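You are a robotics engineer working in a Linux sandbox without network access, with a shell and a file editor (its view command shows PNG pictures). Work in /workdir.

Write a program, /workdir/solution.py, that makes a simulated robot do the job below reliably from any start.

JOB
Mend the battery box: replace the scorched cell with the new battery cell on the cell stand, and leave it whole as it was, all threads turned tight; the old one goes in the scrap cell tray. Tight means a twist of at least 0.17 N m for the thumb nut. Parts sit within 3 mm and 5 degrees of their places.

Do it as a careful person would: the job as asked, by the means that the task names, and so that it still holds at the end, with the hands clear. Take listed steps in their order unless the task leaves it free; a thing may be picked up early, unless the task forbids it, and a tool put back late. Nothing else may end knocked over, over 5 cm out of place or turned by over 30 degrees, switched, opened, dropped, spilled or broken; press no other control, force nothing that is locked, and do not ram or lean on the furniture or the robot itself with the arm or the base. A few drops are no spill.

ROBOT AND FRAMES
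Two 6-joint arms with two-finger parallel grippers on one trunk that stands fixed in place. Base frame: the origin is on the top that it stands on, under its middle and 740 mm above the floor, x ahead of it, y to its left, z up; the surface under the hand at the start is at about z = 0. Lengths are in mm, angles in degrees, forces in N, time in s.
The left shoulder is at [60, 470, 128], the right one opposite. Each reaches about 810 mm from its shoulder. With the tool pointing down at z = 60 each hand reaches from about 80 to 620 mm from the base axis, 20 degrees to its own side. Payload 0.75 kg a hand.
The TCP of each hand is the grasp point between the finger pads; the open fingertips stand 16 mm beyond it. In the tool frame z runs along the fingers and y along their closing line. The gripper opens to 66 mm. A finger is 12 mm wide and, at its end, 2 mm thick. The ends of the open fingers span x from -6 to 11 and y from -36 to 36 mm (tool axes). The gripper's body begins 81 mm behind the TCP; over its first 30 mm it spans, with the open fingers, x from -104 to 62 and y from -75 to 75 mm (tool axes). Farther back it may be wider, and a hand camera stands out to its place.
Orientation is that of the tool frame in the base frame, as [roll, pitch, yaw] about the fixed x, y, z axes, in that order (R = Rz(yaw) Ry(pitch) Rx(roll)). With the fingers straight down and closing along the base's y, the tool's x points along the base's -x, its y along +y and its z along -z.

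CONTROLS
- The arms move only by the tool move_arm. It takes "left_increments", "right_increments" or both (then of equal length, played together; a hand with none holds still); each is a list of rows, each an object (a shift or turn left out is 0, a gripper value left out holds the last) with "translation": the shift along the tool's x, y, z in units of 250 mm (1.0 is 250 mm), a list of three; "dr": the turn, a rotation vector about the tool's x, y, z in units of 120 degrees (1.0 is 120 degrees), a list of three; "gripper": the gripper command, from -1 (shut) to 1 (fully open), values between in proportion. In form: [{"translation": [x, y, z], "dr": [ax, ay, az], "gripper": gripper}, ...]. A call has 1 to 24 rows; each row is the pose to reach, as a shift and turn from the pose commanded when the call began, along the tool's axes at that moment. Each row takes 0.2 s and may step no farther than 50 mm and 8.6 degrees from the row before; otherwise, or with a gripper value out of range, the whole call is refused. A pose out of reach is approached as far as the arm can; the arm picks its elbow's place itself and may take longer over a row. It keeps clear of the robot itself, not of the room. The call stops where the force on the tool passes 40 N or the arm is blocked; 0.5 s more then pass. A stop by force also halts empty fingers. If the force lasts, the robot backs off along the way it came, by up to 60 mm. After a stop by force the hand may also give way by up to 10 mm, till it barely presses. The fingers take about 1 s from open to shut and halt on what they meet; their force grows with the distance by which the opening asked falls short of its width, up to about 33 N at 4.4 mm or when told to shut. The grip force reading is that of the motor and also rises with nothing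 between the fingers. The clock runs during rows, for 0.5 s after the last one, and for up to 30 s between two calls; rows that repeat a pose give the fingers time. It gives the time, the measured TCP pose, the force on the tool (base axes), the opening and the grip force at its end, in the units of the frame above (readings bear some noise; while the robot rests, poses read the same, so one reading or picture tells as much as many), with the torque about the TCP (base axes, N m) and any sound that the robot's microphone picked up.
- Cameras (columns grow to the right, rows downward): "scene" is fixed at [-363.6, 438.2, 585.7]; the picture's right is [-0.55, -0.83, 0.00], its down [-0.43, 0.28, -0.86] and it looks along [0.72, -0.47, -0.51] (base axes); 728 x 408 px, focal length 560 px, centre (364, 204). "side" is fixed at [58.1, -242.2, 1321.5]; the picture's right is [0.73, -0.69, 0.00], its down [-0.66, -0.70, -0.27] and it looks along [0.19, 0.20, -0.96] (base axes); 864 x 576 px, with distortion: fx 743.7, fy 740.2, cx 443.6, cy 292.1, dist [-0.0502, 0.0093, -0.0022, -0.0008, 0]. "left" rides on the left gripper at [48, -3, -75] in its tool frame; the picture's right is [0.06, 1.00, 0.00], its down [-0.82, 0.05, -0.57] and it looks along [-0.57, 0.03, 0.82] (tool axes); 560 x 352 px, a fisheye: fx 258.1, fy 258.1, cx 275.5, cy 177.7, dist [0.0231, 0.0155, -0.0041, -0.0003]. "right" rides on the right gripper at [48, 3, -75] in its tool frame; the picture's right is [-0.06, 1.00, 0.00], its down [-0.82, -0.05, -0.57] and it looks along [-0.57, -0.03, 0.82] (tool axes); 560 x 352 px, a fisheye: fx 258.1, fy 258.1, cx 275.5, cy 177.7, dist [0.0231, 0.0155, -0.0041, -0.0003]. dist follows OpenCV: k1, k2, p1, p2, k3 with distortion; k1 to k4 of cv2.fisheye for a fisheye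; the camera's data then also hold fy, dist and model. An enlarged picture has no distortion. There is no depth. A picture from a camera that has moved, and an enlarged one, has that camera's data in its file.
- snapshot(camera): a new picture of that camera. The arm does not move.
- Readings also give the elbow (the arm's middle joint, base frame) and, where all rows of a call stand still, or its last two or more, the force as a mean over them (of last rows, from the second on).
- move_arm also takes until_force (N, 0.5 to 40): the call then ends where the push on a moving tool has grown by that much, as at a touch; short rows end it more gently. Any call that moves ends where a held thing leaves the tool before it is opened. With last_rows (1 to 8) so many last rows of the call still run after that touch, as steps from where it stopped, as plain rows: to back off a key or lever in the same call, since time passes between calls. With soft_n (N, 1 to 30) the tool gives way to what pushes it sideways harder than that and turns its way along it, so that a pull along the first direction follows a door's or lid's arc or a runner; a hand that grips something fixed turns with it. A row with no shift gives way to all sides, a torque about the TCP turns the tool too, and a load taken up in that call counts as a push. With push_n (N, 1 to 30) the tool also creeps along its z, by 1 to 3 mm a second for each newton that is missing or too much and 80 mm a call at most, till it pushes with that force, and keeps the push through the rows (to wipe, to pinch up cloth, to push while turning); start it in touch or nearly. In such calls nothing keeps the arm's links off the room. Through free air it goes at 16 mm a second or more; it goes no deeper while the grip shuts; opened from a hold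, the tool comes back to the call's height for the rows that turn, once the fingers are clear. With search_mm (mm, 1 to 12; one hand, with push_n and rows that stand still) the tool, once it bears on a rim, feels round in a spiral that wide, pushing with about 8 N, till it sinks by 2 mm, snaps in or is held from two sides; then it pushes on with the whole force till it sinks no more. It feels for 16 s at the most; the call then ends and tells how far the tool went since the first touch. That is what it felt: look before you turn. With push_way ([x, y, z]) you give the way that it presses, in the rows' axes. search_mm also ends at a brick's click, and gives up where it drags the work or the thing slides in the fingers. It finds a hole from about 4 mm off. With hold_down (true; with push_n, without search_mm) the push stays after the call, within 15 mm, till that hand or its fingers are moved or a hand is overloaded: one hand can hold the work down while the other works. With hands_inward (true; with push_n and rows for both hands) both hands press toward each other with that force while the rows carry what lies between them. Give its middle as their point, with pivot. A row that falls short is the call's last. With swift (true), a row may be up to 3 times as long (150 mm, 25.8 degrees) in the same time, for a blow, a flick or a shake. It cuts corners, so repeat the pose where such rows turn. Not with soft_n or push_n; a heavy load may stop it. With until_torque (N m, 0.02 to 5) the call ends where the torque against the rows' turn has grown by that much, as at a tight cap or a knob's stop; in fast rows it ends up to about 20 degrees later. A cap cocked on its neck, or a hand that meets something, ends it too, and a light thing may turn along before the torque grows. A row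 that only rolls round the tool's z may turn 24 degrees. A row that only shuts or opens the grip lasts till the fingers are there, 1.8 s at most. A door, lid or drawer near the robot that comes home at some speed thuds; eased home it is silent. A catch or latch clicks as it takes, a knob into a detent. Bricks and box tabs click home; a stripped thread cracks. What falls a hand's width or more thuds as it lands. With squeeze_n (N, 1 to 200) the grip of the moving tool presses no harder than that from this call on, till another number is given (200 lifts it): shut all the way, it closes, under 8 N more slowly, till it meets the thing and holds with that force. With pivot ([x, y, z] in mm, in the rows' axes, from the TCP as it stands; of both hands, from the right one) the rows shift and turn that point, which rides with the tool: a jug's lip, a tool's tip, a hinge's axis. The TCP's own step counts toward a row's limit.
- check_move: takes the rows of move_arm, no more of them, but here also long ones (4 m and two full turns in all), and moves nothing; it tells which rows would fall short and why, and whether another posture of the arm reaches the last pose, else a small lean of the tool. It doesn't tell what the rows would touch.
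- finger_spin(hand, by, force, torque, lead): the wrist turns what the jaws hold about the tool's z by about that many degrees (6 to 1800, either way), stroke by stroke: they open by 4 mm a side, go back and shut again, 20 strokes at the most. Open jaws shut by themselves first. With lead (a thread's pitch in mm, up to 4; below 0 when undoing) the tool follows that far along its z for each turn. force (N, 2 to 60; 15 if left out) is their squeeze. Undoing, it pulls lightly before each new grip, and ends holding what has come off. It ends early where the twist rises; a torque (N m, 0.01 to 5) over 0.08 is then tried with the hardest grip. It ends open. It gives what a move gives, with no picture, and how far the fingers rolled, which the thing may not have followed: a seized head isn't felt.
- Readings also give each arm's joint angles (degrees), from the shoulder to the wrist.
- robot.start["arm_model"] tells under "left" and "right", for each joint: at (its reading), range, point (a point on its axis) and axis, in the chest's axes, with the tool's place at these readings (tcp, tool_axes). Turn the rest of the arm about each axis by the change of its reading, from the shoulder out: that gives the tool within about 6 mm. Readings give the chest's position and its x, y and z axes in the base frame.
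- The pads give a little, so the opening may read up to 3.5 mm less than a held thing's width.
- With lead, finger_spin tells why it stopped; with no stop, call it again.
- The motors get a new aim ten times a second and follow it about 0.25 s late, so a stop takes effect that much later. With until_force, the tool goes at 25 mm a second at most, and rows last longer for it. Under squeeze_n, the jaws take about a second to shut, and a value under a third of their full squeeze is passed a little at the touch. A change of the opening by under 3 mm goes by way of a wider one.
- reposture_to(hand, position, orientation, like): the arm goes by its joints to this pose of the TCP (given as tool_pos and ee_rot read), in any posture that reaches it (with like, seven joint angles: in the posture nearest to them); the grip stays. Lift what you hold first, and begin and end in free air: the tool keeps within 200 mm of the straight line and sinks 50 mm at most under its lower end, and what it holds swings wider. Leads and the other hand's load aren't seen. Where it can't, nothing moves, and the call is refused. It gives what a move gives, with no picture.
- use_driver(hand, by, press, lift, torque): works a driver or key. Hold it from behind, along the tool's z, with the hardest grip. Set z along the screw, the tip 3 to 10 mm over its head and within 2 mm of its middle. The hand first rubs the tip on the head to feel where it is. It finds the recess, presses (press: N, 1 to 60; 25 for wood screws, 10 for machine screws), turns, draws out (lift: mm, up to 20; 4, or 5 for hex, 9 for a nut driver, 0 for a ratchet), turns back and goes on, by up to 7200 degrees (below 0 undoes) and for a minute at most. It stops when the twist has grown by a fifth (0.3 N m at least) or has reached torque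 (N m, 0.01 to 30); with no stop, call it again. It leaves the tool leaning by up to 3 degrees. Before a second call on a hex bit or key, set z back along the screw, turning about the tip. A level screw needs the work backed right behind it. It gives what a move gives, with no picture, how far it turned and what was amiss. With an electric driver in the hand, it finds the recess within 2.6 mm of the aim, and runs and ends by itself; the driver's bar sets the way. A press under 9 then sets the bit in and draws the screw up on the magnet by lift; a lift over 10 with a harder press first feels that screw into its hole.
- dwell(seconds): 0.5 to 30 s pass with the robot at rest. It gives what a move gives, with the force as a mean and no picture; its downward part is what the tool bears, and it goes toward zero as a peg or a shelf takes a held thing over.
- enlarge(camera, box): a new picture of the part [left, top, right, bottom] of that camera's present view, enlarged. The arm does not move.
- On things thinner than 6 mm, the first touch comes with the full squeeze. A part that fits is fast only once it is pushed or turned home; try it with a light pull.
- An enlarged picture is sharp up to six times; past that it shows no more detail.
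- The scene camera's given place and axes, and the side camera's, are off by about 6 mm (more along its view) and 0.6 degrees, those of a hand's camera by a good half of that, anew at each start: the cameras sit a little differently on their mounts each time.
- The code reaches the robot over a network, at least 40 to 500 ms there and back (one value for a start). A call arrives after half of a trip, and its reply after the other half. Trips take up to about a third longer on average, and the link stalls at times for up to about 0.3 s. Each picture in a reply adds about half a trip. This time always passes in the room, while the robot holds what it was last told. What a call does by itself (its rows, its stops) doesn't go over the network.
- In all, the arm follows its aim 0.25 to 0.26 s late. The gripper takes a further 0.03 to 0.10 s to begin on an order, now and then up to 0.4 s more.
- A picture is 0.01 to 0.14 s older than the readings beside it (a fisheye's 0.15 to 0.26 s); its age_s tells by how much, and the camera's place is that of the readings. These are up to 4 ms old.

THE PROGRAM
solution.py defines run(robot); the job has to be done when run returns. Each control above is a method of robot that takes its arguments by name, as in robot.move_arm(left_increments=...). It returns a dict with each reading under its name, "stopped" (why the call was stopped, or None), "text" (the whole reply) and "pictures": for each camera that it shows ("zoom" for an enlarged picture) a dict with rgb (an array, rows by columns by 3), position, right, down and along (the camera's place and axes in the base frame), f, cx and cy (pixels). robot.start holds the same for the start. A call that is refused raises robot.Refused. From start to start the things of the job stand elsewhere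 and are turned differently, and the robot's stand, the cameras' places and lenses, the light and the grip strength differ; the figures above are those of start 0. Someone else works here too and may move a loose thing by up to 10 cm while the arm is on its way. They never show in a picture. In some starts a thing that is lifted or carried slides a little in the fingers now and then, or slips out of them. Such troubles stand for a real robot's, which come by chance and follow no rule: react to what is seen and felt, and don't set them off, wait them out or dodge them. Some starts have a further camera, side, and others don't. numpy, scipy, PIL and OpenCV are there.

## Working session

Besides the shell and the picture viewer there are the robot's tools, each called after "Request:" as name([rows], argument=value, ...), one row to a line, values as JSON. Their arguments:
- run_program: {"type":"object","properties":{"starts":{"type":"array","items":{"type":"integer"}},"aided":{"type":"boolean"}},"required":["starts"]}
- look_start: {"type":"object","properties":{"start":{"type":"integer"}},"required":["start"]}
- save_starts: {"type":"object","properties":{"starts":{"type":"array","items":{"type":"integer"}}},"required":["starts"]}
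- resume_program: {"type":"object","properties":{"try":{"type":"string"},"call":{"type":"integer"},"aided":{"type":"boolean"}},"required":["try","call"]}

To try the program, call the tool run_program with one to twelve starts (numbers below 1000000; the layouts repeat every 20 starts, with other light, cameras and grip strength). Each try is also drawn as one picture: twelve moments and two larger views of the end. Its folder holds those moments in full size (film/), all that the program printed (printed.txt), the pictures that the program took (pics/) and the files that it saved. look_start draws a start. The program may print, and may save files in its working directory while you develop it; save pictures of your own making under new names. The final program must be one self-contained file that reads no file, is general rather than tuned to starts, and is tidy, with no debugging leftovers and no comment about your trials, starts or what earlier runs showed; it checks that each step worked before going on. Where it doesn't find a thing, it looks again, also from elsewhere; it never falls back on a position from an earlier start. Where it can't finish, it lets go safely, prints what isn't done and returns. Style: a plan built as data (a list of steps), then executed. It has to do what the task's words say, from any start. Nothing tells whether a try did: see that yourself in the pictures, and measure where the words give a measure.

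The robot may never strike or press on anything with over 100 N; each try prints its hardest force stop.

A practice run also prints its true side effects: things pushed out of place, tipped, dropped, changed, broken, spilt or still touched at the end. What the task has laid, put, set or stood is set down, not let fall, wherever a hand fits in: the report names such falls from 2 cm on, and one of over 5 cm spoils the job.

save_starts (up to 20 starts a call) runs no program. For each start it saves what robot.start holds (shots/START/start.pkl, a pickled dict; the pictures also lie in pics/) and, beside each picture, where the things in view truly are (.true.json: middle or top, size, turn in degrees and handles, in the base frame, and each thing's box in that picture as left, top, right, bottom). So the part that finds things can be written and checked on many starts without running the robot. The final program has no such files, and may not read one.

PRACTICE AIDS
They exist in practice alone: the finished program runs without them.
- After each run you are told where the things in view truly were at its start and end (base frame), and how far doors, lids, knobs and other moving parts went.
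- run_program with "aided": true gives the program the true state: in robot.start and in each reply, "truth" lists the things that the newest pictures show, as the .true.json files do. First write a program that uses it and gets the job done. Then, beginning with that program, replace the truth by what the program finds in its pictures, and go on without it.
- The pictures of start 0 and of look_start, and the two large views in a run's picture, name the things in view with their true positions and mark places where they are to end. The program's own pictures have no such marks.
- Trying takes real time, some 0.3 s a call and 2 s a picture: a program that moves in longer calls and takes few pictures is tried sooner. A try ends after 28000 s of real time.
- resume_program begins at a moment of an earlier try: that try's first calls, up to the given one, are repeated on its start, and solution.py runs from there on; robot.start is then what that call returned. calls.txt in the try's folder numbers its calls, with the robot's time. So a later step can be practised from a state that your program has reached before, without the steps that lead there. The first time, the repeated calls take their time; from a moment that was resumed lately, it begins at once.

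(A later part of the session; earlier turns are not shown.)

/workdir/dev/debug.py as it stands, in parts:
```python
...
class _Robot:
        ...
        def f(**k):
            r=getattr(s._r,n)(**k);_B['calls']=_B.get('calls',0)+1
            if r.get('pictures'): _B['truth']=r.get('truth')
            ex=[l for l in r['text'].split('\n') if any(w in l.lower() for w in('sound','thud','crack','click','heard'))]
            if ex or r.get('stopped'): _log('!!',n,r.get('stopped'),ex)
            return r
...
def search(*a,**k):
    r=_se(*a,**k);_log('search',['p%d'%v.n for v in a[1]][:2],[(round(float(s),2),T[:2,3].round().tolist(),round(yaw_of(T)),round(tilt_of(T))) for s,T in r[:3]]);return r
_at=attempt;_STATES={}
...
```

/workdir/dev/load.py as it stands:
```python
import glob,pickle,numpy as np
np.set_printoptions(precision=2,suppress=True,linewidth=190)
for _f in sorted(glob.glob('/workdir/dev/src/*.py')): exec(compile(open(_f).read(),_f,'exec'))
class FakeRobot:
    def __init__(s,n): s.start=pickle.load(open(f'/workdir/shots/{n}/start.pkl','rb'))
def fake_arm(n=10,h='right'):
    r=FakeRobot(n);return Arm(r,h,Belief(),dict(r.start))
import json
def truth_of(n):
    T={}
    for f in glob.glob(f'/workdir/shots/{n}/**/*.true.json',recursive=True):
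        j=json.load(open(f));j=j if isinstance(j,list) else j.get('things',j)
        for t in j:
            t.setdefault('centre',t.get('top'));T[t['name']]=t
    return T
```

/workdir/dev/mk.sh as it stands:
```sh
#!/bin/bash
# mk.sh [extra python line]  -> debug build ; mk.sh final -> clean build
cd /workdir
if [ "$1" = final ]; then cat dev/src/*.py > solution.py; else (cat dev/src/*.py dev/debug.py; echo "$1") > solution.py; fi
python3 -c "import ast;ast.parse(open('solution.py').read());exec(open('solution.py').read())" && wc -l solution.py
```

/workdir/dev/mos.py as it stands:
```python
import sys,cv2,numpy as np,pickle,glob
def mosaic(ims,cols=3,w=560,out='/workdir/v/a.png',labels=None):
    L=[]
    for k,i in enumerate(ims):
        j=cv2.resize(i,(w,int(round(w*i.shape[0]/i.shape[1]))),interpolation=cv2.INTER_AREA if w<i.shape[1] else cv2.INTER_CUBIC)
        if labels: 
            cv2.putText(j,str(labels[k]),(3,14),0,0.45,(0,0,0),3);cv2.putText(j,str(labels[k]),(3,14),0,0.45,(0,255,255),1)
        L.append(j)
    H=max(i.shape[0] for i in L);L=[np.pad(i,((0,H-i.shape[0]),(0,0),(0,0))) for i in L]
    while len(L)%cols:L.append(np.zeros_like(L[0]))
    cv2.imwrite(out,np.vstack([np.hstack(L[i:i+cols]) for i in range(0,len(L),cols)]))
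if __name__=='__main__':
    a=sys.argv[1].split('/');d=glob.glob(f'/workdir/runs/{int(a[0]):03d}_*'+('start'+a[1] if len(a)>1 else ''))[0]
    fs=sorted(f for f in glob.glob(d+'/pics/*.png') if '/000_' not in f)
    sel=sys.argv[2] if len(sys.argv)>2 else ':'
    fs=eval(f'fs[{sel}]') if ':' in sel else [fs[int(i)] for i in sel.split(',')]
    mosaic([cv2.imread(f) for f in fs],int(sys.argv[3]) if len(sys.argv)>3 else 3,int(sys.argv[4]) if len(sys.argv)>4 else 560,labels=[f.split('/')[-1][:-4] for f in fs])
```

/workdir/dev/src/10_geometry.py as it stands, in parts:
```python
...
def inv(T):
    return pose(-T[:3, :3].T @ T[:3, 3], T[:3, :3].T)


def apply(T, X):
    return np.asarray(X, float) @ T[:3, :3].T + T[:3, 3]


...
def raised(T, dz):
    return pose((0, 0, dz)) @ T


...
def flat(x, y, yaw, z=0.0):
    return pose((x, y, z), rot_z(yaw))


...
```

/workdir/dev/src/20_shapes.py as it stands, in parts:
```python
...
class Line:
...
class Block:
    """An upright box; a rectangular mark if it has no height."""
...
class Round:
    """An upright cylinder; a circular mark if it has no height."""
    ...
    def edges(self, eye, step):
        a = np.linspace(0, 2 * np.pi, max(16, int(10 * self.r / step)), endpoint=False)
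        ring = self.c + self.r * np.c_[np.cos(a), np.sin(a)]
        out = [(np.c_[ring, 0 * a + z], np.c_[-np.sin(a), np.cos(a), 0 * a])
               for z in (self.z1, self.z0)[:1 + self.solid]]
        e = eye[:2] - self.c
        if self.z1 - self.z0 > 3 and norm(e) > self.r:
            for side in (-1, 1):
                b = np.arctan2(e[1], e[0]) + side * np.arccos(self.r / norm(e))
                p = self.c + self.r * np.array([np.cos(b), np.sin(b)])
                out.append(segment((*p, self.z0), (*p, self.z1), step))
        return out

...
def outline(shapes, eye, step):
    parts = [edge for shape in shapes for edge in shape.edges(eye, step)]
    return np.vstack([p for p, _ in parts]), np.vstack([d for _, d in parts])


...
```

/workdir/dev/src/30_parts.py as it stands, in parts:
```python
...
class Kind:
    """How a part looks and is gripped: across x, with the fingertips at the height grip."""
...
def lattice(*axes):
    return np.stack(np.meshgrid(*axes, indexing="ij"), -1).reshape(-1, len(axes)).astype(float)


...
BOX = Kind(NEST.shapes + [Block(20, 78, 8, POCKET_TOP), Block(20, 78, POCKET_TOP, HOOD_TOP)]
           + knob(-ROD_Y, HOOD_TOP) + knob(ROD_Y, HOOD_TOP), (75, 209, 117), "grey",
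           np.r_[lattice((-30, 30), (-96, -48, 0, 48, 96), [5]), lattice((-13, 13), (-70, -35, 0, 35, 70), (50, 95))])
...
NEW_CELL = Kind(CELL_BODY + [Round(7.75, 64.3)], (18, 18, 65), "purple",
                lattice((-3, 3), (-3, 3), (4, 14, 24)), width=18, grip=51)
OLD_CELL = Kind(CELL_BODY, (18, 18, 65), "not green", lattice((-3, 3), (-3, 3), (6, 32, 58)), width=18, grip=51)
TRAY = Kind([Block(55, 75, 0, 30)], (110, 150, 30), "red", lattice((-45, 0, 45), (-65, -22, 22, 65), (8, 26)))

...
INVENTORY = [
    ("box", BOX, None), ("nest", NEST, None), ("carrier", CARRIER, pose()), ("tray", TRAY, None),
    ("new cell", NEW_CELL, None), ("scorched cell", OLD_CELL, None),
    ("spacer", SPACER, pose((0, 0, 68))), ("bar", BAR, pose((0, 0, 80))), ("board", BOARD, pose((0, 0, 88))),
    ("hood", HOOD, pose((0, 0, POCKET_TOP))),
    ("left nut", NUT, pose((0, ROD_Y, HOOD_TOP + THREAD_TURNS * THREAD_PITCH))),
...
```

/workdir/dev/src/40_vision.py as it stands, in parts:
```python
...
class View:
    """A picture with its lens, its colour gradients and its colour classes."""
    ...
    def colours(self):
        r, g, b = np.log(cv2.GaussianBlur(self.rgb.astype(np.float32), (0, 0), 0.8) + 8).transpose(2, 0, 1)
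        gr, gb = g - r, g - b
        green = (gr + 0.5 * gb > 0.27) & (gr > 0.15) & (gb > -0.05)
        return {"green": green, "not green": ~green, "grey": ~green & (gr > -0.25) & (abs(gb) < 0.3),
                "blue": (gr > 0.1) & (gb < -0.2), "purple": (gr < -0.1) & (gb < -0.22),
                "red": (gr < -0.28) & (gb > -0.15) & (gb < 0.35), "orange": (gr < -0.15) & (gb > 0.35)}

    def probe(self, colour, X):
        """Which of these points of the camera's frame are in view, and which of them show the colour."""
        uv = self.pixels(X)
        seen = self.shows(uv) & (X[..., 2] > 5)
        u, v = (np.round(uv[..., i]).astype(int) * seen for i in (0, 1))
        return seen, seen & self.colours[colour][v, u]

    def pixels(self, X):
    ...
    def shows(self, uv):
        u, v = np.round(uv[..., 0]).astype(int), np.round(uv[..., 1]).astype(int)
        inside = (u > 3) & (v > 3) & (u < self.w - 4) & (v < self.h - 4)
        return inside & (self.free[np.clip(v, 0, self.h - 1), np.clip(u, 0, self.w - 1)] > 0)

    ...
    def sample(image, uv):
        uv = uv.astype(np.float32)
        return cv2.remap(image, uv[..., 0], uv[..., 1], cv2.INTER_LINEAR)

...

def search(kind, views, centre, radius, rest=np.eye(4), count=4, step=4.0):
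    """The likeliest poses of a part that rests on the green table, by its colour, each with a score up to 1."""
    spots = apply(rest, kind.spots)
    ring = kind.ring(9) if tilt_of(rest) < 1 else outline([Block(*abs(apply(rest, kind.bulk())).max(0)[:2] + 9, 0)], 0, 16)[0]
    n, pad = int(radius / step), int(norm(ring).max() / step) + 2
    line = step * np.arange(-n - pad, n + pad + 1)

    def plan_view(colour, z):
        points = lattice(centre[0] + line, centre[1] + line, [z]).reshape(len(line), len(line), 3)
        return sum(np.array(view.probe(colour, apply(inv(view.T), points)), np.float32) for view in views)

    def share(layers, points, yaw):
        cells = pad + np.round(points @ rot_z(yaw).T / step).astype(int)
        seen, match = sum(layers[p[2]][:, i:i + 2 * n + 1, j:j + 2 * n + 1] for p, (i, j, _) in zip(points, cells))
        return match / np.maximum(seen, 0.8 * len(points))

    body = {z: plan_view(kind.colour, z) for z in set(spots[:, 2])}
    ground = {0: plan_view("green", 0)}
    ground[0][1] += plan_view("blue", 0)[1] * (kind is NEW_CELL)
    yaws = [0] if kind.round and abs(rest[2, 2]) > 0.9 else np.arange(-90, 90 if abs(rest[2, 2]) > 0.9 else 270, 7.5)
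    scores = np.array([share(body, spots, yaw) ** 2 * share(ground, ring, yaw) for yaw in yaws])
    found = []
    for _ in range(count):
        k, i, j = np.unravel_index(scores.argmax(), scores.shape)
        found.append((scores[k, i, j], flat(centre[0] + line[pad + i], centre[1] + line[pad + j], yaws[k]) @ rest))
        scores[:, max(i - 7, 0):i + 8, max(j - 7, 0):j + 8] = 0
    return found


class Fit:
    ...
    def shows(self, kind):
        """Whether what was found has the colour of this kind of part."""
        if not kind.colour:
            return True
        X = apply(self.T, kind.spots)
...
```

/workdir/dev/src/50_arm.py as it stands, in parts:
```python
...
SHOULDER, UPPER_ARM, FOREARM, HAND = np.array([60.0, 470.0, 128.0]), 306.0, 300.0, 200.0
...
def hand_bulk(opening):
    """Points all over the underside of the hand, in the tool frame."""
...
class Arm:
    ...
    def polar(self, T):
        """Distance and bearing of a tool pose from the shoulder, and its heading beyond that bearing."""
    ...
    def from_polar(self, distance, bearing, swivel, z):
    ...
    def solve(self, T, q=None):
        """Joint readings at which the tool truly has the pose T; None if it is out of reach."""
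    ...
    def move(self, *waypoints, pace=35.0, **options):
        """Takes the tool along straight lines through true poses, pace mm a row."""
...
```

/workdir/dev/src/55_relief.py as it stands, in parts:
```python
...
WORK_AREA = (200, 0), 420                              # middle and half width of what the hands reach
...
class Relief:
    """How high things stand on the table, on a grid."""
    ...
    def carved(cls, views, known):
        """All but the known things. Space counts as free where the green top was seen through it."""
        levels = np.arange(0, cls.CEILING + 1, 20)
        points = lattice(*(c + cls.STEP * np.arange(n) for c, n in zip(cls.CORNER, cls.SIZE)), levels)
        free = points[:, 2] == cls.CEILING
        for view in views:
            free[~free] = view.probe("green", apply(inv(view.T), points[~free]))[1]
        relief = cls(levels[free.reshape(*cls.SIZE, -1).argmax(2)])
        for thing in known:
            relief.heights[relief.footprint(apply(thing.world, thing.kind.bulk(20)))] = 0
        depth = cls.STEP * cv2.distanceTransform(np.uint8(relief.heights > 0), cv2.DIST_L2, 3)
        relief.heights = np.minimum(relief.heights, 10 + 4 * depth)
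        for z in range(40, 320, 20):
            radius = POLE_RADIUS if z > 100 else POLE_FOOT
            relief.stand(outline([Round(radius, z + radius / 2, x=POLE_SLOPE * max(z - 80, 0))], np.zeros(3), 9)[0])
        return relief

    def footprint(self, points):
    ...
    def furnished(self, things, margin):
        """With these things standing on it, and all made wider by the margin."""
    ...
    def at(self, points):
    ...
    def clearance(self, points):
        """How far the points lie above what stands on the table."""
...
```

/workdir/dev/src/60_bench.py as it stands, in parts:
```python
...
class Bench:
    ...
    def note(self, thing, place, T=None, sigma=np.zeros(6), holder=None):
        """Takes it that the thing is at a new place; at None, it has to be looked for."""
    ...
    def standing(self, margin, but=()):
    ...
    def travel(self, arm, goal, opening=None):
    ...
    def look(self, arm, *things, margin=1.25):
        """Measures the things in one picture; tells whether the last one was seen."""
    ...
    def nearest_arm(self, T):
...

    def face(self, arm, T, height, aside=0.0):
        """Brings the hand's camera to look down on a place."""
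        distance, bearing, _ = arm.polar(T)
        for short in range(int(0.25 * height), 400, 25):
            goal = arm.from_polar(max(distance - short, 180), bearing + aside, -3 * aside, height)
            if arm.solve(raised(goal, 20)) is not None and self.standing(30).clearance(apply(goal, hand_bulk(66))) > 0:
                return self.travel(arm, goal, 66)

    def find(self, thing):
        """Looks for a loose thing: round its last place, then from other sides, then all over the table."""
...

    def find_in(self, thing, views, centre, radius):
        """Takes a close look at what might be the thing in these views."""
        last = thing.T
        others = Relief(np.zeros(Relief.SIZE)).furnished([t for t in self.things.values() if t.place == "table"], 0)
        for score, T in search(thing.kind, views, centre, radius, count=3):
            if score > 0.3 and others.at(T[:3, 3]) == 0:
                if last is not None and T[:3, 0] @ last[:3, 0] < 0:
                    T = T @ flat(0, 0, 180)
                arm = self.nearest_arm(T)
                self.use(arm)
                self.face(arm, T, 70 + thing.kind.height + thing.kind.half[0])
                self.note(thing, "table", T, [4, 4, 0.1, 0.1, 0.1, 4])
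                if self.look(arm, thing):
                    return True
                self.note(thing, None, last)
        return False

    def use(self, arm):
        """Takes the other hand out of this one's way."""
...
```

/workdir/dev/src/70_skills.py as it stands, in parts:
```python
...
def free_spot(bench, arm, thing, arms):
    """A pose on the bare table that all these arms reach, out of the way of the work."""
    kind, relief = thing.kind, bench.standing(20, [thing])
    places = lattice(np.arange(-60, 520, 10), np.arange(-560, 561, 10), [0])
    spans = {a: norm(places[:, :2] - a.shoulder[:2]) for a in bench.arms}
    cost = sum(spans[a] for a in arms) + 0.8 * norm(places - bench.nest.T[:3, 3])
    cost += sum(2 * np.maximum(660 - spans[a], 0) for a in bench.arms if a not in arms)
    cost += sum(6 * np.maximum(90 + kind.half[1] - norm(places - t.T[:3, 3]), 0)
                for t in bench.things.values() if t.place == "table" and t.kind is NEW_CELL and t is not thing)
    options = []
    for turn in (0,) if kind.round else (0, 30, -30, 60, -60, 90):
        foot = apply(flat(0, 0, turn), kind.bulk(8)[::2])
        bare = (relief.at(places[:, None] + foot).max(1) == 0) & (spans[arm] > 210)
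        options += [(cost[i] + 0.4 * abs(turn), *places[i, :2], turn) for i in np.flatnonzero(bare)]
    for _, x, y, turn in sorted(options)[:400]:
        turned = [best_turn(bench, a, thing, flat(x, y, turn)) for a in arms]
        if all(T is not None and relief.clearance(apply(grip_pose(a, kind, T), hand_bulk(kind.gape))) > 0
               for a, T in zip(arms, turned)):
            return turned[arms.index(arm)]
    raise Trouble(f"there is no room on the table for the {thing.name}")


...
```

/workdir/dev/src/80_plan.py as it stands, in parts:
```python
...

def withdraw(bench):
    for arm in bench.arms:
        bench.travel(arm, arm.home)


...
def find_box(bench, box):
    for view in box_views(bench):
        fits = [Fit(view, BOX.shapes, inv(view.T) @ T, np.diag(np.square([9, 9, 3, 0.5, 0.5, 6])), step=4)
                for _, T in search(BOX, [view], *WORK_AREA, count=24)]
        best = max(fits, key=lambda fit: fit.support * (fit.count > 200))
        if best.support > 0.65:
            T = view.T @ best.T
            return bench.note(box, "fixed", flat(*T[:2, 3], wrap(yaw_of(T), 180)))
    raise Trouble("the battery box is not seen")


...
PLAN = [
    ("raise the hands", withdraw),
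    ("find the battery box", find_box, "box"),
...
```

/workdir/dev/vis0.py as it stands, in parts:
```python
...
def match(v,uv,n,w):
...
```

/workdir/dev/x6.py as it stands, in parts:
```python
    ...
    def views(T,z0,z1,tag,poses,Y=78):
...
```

View /workdir/v/a.png

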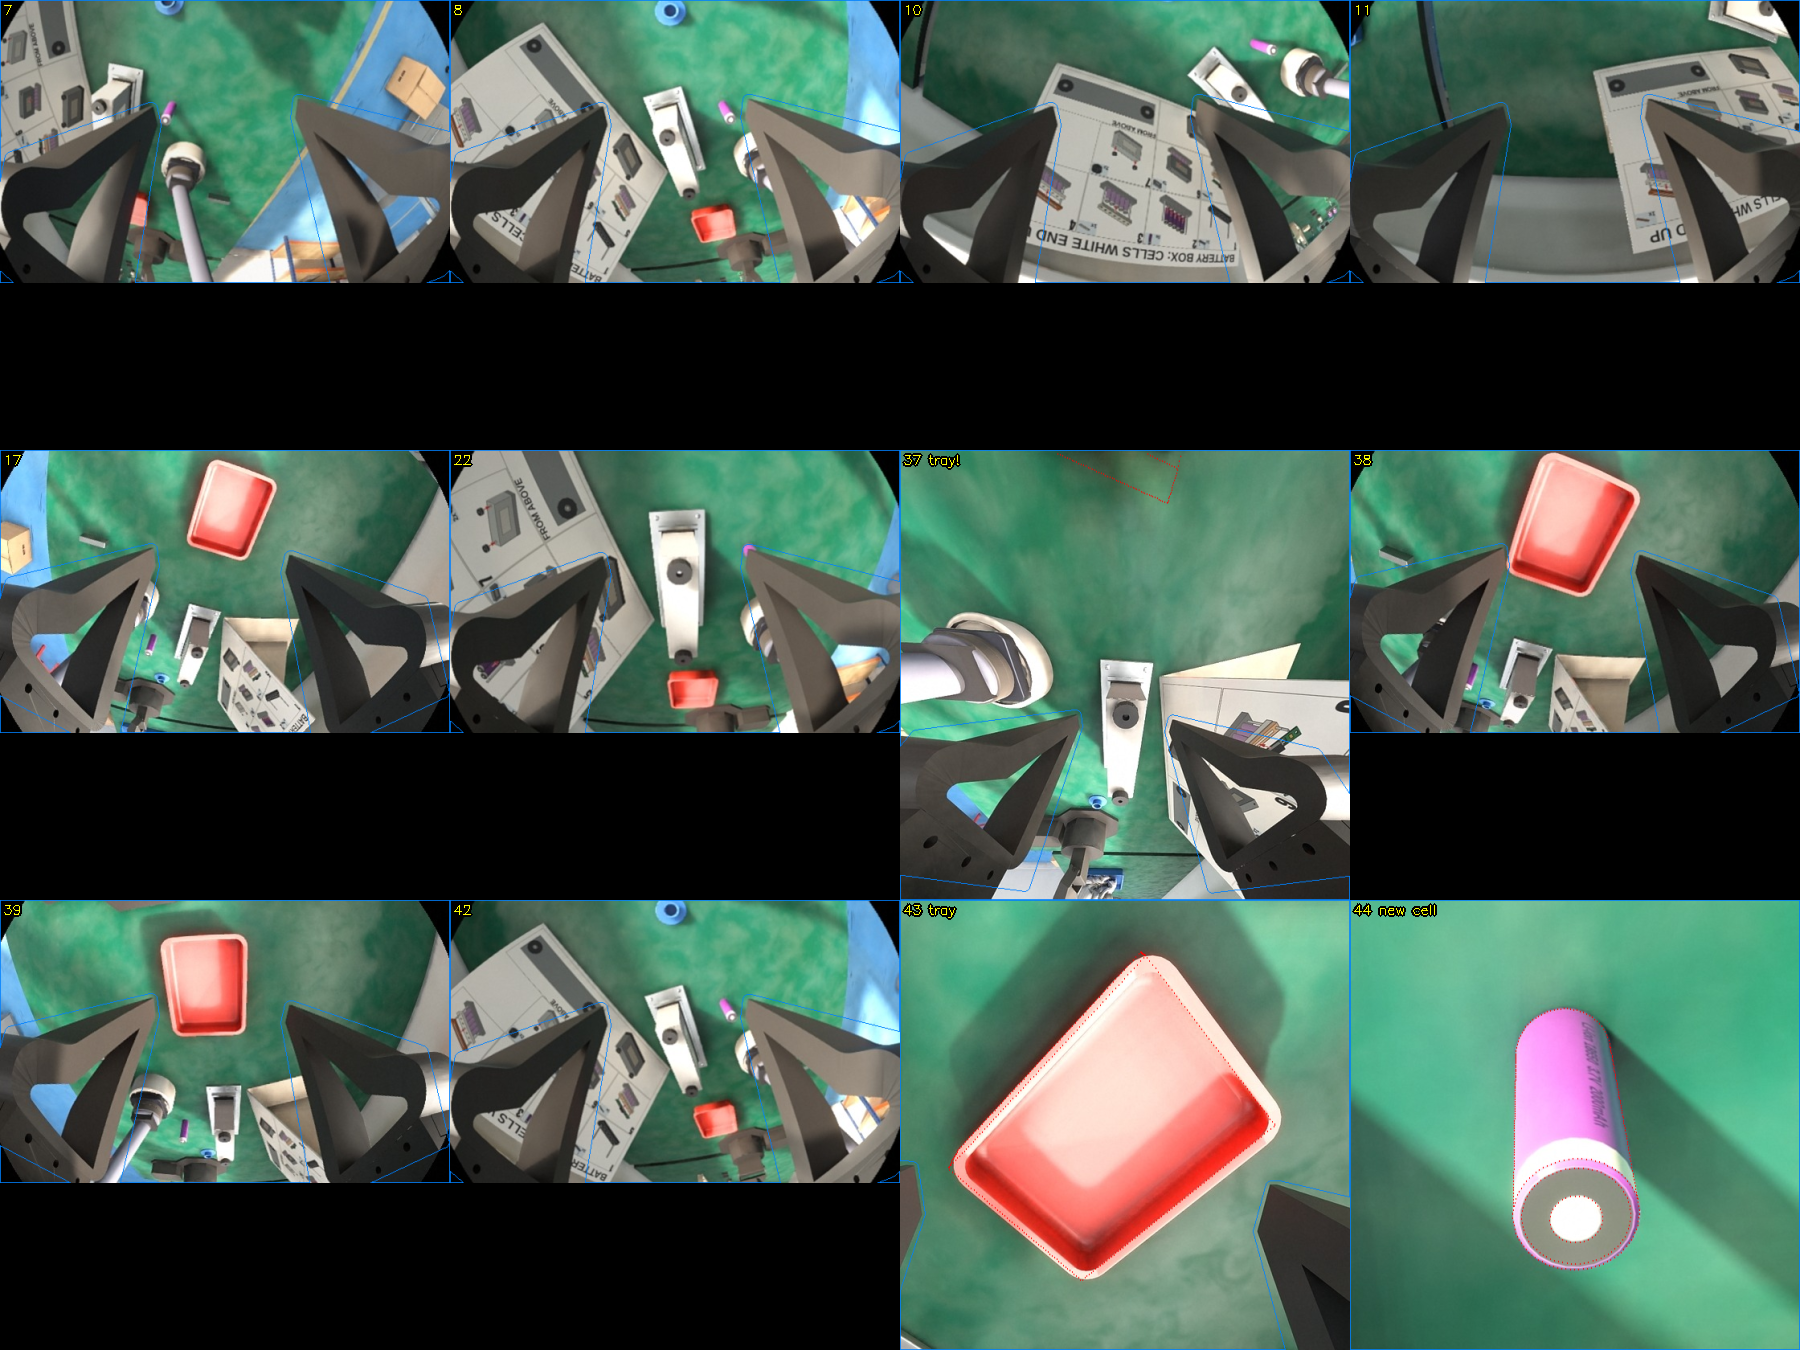

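```bash
cd /workdir/dev; cat > rel.py <<'E'
# rel.py RUN [starts] [state]  -> height maps
import sys,pickle,glob,cv2,numpy as np
from mos import mosaic
ims=[];lab=[]
for d in sorted(glob.glob(f'/workdir/runs/{int(sys.argv[1]):03d}_*')):
    n=d.split('start')[-1]
    if len(sys.argv)>2 and sys.argv[2]!='all' and n not in sys.argv[2].split(','): continue
    S=pickle.load(open(d+'/states.pkl','rb'));k=[k for k in S if (sys.argv[3] if len(sys.argv)>3 else 'end') in k] or ['end'];H=S[k[0]]['standing']
    im=cv2.applyColorMap(np.uint8(np.clip(H/280*255,0,255)),cv2.COLORMAP_TURBO);im[H==0]=255
    im[::10]//=4;im[::10]*=3;im[:,5::10]//=4;im[:,5::10]*=3
    ims.append(cv2.resize(im[90:10:-1,135:14:-1],None,fx=5,fy=5,interpolation=0));lab.append(n)
mosaic(ims,3,600,labels=lab)
E
python3 rel.py 17 7,18; grep -E "search|tray|cell" ../runs/017_start18/log.txt | cut -c1-200
```

```text
  11.1 c5   search ['p2'] [(0.68, [228.0, 8.0], 0, 0), (0.61, [536.0, -112.0], -90, 0), (0.58, [-16.0, 316.0], 7, 0)]
 133.0 c97  == find the new cell and the scrap tray cpu 13
 133.0 c97  > find_in tray
 133.0 c97    search ['p7', 'p8'] [(0.18, [332.0, 44.0], 0, 0), (0.12, [332.0, 88.0], 0, 0), (0.11, [364.0, 40.0], -7, 0)]
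 133.0 c97  > find tray
 142.8 c101   > find_in tray
 142.8 c101     search ['p37'] [(0.09, [344.0, -16.0], -7, 0), (0.09, [348.0, -56.0], 0, 0), (0.07, [296.0, -36.0], -82, 0)]
 147.3 c104   > find_in tray
 147.3 c104     search ['p38'] [(0.21, [344.0, 36.0], -7, 0), (0.13, [356.0, 0.0], 15, 0), (0.13, [312.0, 44.0], 7, 0)]
 151.0 c107   > find_in tray
 151.0 c107     search ['p39'] [(0.02, [340.0, -60.0], -30, 0), (0.02, [324.0, 0.0], -30, 0), (0.02, [304.0, -36.0], -30, 0)]
 154.7 c110   > find_in tray
 154.7 c110     search ['p40'] [(0.42, [328.0, 28.0], -7, 0), (0.27, [324.0, -4.0], -7, 0), (0.24, [332.0, 88.0], 0, 0)]
 158.8 c113     p41 l tray table ok 0.79/0.88 n241 [-12.1  11.1   3.2   0.1  -0.2   3.1] at [316.8  41.8   0.5] tilt 0.3  TRUE [309.  50.  15.] tilt 0 yaw -94.0 d [-4.6 -1.7  0.5]
 158.8 c113 > find_in new cell
 158.8 c113   search ['p7', 'p8'] [(0.19, [192.0, -156.0], 0, 0), (0.02, [188.0, -188.0], 0, 0), (0.0, [-184.0, -320.0], 0, 0)]
 158.8 c113 > find new cell
 168.8 c117   > find_in new cell
 168.8 c117     search ['p42'] [(0.58, [196.0, -152.0], 0, 0), (0.0, [-220.0, -420.0], 0, 0), (0.0, [-220.0, -420.0], 0, 0)]
 177.5 c121     p43 r new cell table ok 0.86/0.85 n375 [-5.3 -3.5  3.3  0.6 -0.3 -0.3] at [ 189.3 -158.7    0. ] tilt 0.0  TRUE [ 180. -148.   33.] tilt 0 yaw 8.0 d [-3.1 -4.1 -0.5]
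```

View /workdir/v/a.png

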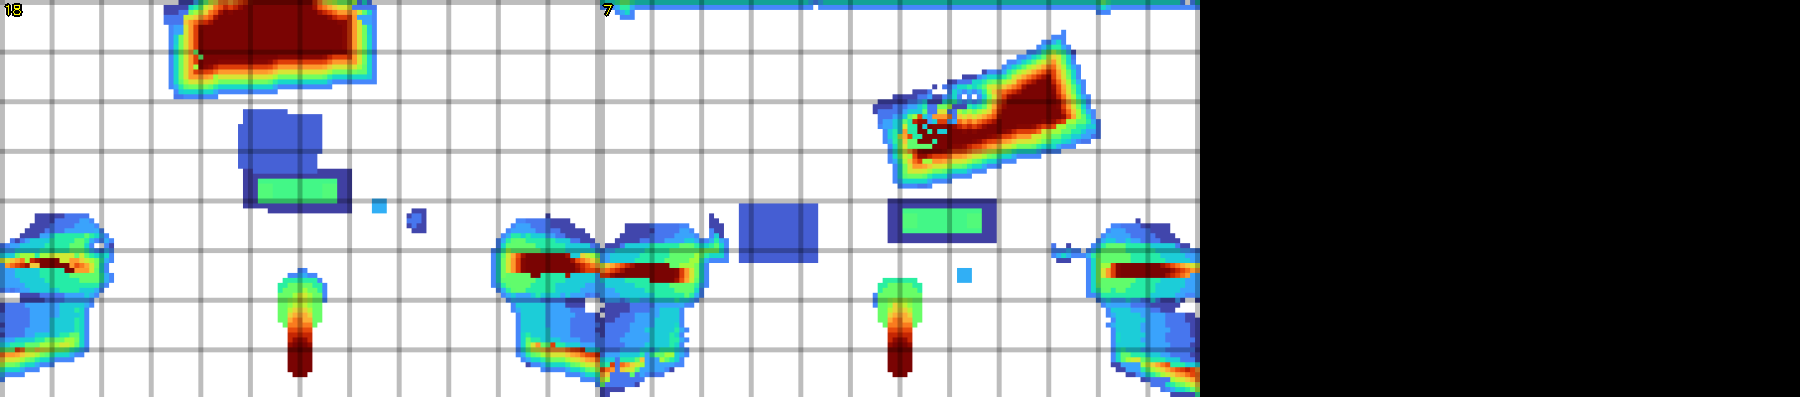

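```bash
cd /workdir/dev; cat >> load.py <<'E'
def run_dir(run,start): return glob.glob(f'/workdir/runs/{int(run):03d}_start{start}')[0]
def pics_of(run,start): return pickle.load(open(run_dir(run,start)+'/pics.pkl','rb'))
def view_of(e):
    v=View(dict(e['cam'],rgb=cv2.imdecode(e['jpg'],1)[:,:,::-1]));v.T=e['T'];v.free=cv2.imdecode(e['free'],0);return v
KINDS={n:k for n,k,_ in INVENTORY}
E
cat > t19.py <<'E'
from load import *
from mos import mosaic
ims=[]
for st,i,c,yaw in((7,43,(136,240),0),(18,41,(317,42),-4)):
    v=view_of(pics_of(17,st)[i]);l=np.arange(-100,100,.25)
    uv=v.pixels(apply(inv(v.T)@flat(*c,yaw),lattice(l,l,[30]))).reshape(800,800,2);im=View.sample(v.rgb,uv)[:,:,::-1].copy();im[::40]=0;im[:,::40]=0;ims.append(im)
mosaic(ims,2,800)
E
python3 t19.py
```

```text
(no output)
```

View /workdir/v/a.png

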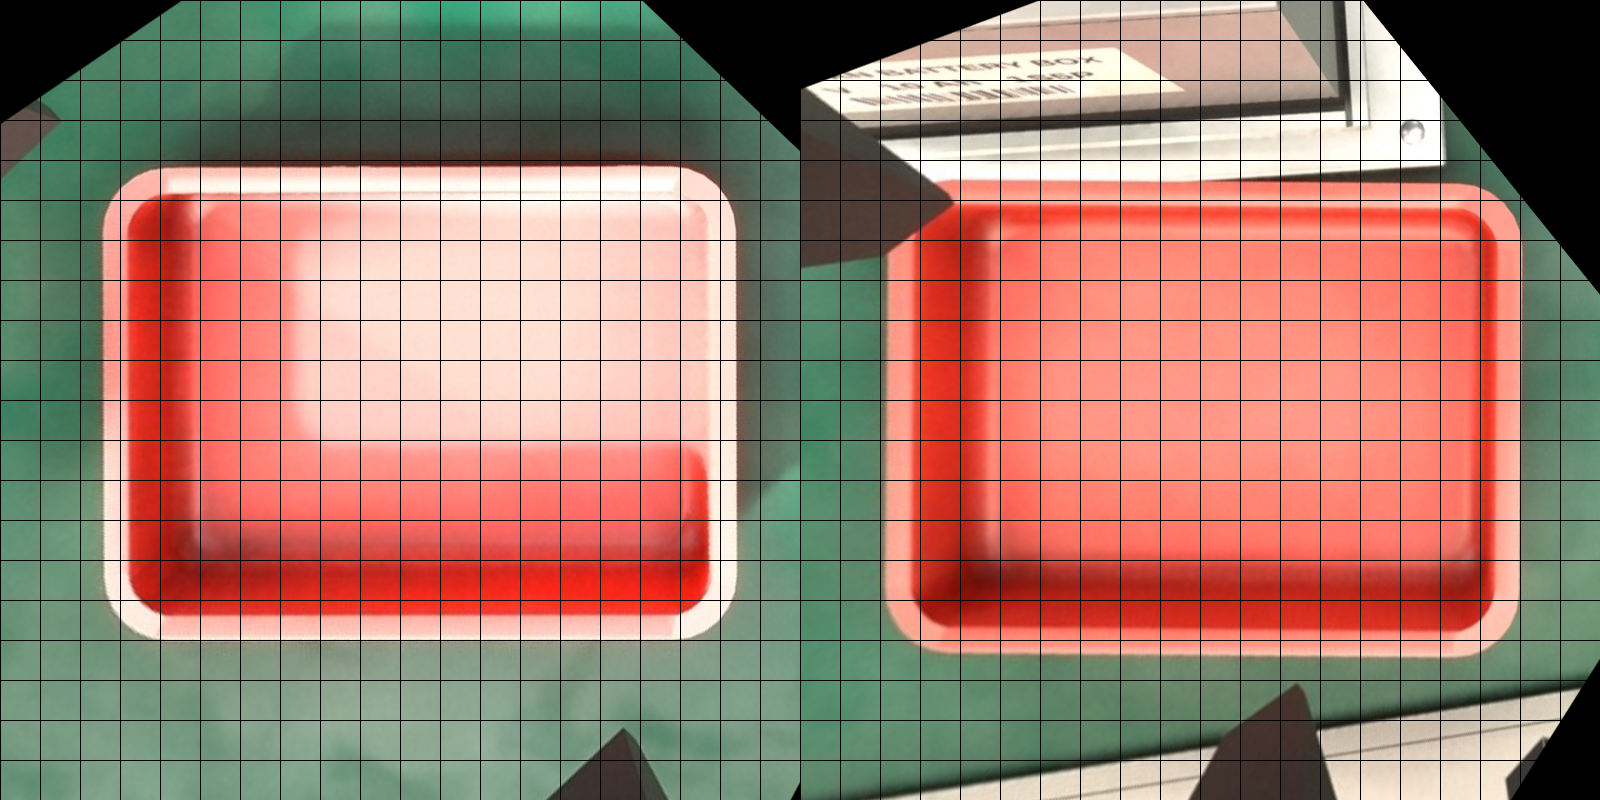

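```bash
cd /workdir/dev; cat > ed.py <<'E'
import glob
def sub(old,new,count=1):
    hits=[p for p in sorted(glob.glob('/workdir/dev/src/*.py')) if old in open(p).read()]
    assert len(hits)==1,(old[:80],hits)
    s=open(hits[0]).read();assert count is None or s.count(old)==count,(old[:80],s.count(old));open(hits[0],'w').write(s.replace(old,new))
def redef(name,new):
    """replace a whole def (top level or method)"""
    import re
    for p in sorted(glob.glob('/workdir/dev/src/*.py')):
        L=open(p).read().split('\n')
        for i,l in enumerate(L):
            m=re.match(r'( *)def %s\('%name,l)
            if m:
                ind=len(m.group(1));j=i+1
                while j<len(L) and (not L[j].strip() or len(L[j])-len(L[j].lstrip())>ind): j+=1
                while not L[j-1].strip(): j-=1
                open(p,'w').write('\n'.join(L[:i]+new.strip('\n').split('\n')+L[j:]));return
    raise KeyError(name)
E
python3 - <<'E'
from ed import *
sub('''TRAY = Kind([Block(55, 75, 0, 30)], (110, 150, 30), "red", lattice((-45, 0, 45), (-65, -22, 22, 65), (8, 26)))''',
'''TRAY = Kind([Line(a, b) for s in (-1, 1) for rim in (0, 6.3) for a, b in (
    lattice([s * (59 - rim)], (-62, 62), [30]), lattice((-42, 42), [s * (79 - rim)], [30]))],
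    (118, 158, 30), "red", lattice((-48, -16, 16, 48), (-68, -34, 0, 34, 68), [28]))''')
sub('''"red": (gr < -0.28) & (gb > -0.15) & (gb < 0.35)''','''"red": (gr < -0.1) & (abs(gb) < -0.7 * gr)''')
sub('''        for z in range(40, 320, 20):''','''        for side in (-1, 1):
            relief.heights[relief.footprint(SHOULDER * (1, side, 1) + outline([Round(160, 0)], SHOULDER, 30)[0])] = 60
        for z in range(40, 320, 20):''')
redef('withdraw','''
def raise_hands(bench):
    for arm in bench.arms:
        distance, bearing, swivel = arm.polar(arm.tool)
        arm.move(arm.from_polar(min(distance, 380), bearing, swivel, arm.home[2, 3]), opening=66)
    withdraw(bench)


def withdraw(bench):
    for arm in bench.arms:
        bench.travel(arm, arm.home)
''')
sub('''("raise the hands", withdraw)''','''("raise the hands", raise_hands)''')
redef('face','''
    def face(self, arm, T, height, aside=0.0):
        """Brings the hand's camera to look down on a place, from as near as there is room."""
        (distance, bearing, _), relief = arm.polar(T), self.standing(30)
        for back in range(0, 400, 20):
            goal = arm.from_polar(max(distance - height / 4 - back, 180), bearing + aside, -3 * aside, height + back / 2)
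            if arm.solve(raised(goal, 20)) is not None and relief.clearance(apply(goal, hand_bulk(66))) > 0:
                return self.travel(arm, goal, 66)
''')
E
cat > t20.py <<'E'
from load import *
from mos import mosaic
import sys
ims=[]
for st in (7,18):
    P=pics_of(17,st);V=[view_of(e) for e in P[2:] if e['cam'].get('model')=='fisheye'][:16]
    pts=lattice(*(c+10*np.arange(n) for c,n in zip(Relief.CORNER,Relief.SIZE)),[0])
    R=np.array([v.probe('green',apply(inv(v.T),pts)) for v in V]).reshape(16,2,*Relief.SIZE)
    seen,g=R.sum(0)
    for A in (g/8,g/np.maximum(seen,1)):
        im=cv2.applyColorMap(np.uint8(np.clip(A*255,0,255)),cv2.COLORMAP_TURBO);im[A==0]=255
        ims.append(cv2.resize(im[90:0:-1,135:14:-1],None,fx=5,fy=5,interpolation=0))
    l=lattice(np.arange(600,-300,-2),np.arange(600,-600,-2),[0]);acc=[]
    for v in V:
        X=apply(inv(v.T),l);uv=v.pixels(X);ok=(v.shows(uv)&(X[:,2]>5)).reshape(450,600);c=View.sample(v.rgb,uv.reshape(450,600,2)).astype(np.float32);c[~ok]=np.nan;acc.append(c)
    ims.append(np.uint8(np.nan_to_num(np.nanmedian(acc,0)))[:,:,::-1].copy())
    for k in (NEW_CELL,TRAY):
        print([(round(float(s),2),T[:2,3].tolist()) for v in V for s,T in search(k,[v],*WORK_AREA,count=1)])
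mosaic(ims,3,600)
E
python3 t20.py 2>/dev/null
```

```text
[(0.81, [52.0, -116.0]), (0.81, [56.0, -128.0]), (0.81, [52.0, -136.0]), (0.0, [-220.0, -420.0]), (0.81, [52.0, -128.0]), (0.81, [52.0, -128.0]), (0.78, [52.0, -136.0]), (0.02, [100.0, 12.0]), (0.0, [-208.0, -288.0]), (0.0, [-220.0, -420.0]), (0.78, [56.0, -128.0]), (0.81, [52.0, -124.0]), (0.38, [52.0, -132.0]), (0.81, [52.0, -128.0]), (0.75, [48.0, -132.0]), (0.0, [436.0, 120.0])]
[(0.09, [64.0, 296.0]), (0.61, [144.0, 220.0]), (0.03, [-112.0, -4.0]), (0.01, [256.0, 108.0]), (0.45, [128.0, 236.0]), (0.45, [144.0, 232.0]), (0.49, [144.0, 248.0]), (0.15, [180.0, 228.0]), (0.58, [140.0, 224.0]), (0.01, [356.0, 56.0]), (0.42, [120.0, 216.0]), (0.53, [140.0, 236.0]), (0.03, [492.0, 132.0]), (0.13, [180.0, 240.0]), (0.06, [-220.0, -408.0]), (0.01, [148.0, -340.0])]
[(0.75, [196.0, -152.0]), (0.63, [192.0, -156.0]), (0.81, [192.0, -156.0]), (0.81, [188.0, -156.0]), (0.03, [456.0, 292.0]), (0.75, [192.0, -164.0]), (0.03, [-176.0, 8.0]), (0.02, [104.0, 4.0]), (0.0, [-220.0, -420.0]), (0.2, [196.0, -152.0]), (0.43, [196.0, -152.0]), (0.01, [-64.0, -148.0]), (0.13, [188.0, -176.0]), (0.02, [-24.0, -176.0]), (0.08, [-212.0, -352.0]), (0.09, [184.0, -196.0])]
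[(0.14, [352.0, -16.0]), (0.26, [340.0, 44.0]), (0.04, [-172.0, -8.0]), (0.47, [324.0, 32.0]), (0.35, [312.0, 56.0]), (0.13, [264.0, 64.0]), (0.37, [340.0, 52.0]), (0.43, [336.0, 72.0]), (0.28, [324.0, 32.0]), (0.2, [344.0, 44.0]), (0.31, [336.0, 16.0]), (0.22, [316.0, 36.0]), (0.32, [320.0, 44.0]), (0.13, [312.0, 92.0]), (0.3, [-196.0, -420.0]), (0.31, [312.0, 48.0])]
```

View /workdir/v/a.png

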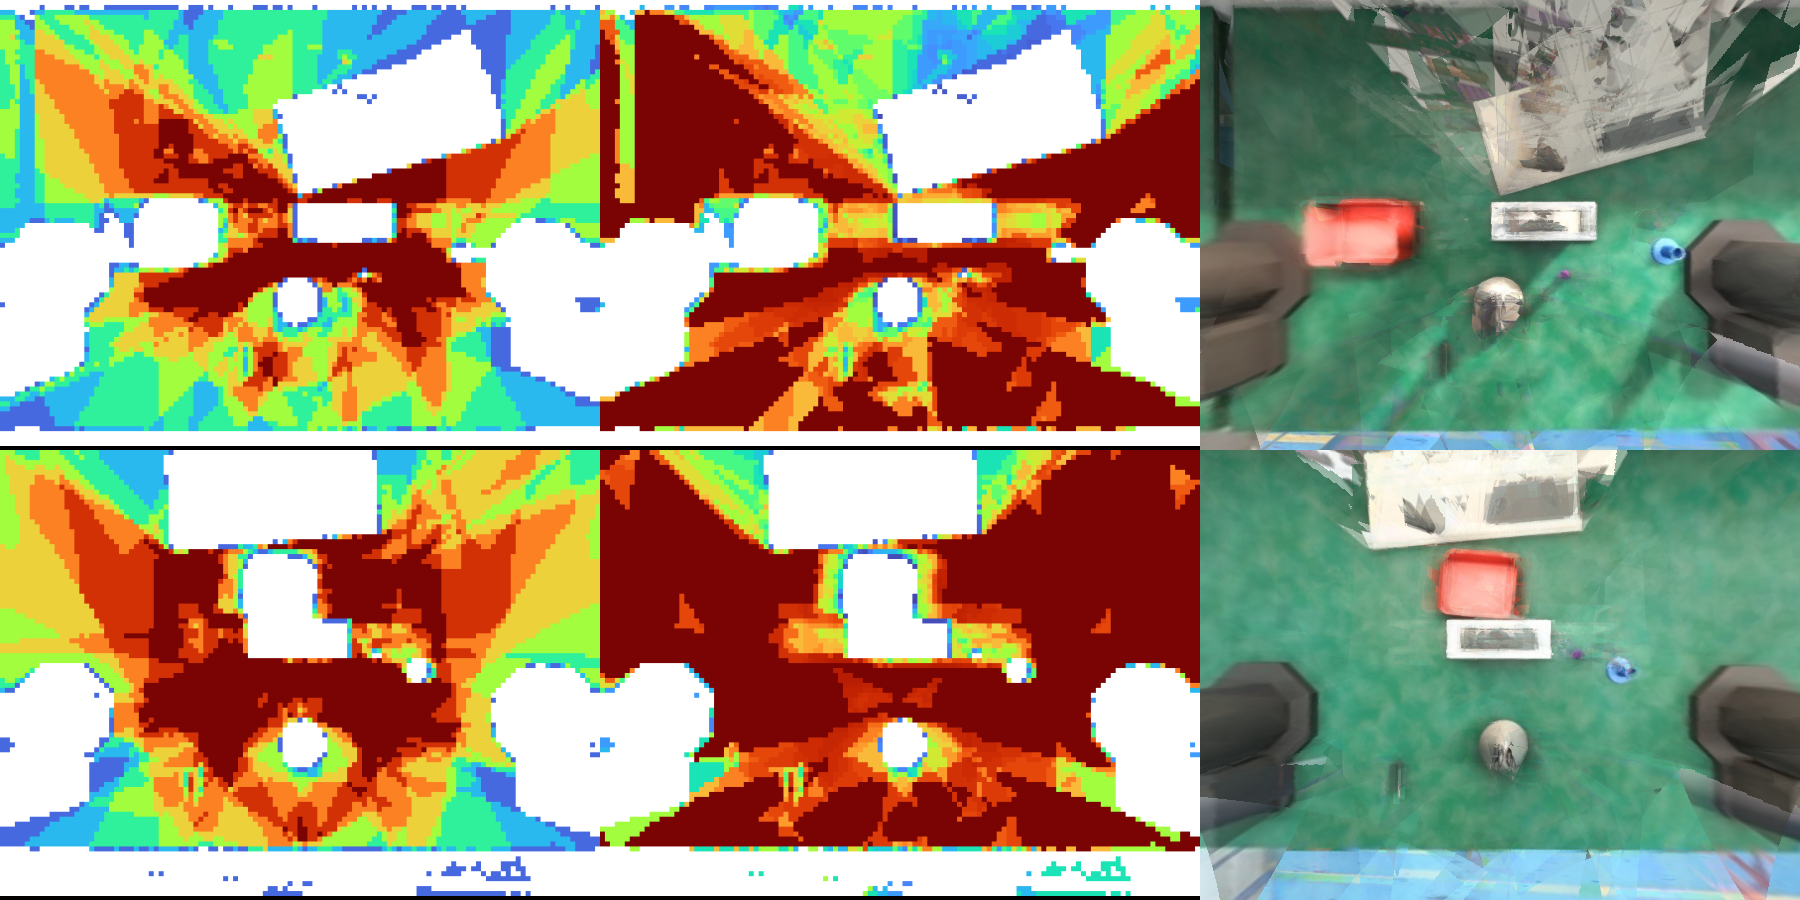

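```bash
cd /workdir/dev; python3 - <<'E'
from ed import *
sub('''return {"green": green, "not green": ~green, "grey"''','''return {"green": green, "bare": cv2.erode(np.uint8(green), np.ones((5, 5))) > 0,
                "not green": ~green, "grey"''')
sub('''free[~free] = view.probe("green",''','''free[~free] = view.probe("bare",''')
sub("np.arange(-60, 520, 10), np.arange(-560, 561, 10)","np.arange(-140, 520, 10), np.arange(-580, 581, 10)")
sub("def search(kind, views, centre","def search(kind, view, centre")
sub("return sum(np.array(view.probe(colour, apply(inv(view.T), points)), np.float32) for view in views)","return np.array(view.probe(colour, apply(inv(view.T), points)), np.float32)")
sub("search(BOX, [view],","search(BOX, view,")
redef('find_in','''
    def find_in(self, thing, views, centre, radius):
        """Takes a close look at what might be the thing in these views."""
        last = thing.T
        others = Relief(np.zeros(Relief.SIZE)).furnished([t for t in self.things.values() if t.place == "table"], 0)
        found = sorted((f for view in views for f in search(thing.kind, view, centre, radius)), key=lambda f: -f[0])
        for T in [T for score, T in found if score > 0.25 and others.at(T[:3, 3]) == 0][:3]:
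            if last is not None and T[:3, 0] @ last[:3, 0] < 0:
                T = T @ flat(0, 0, 180)
            arm = self.nearest_arm(T)
            self.use(arm)
            self.face(arm, T, 70 + thing.kind.height + thing.kind.half[1])
            self.note(thing, "table", T, [4, 4, 0.1, 0.1, 0.1, 4])
            if self.look(arm, thing):
                return True
            self.note(thing, None, last)
        return False
''')
E
sed -i "s/\['p%d'%v.n for v in a\[1\]\]\[:2\]/'p%d'%a[1].n/" debug.py; ./mk.sh ""
```

```text
1585 solution.py
```

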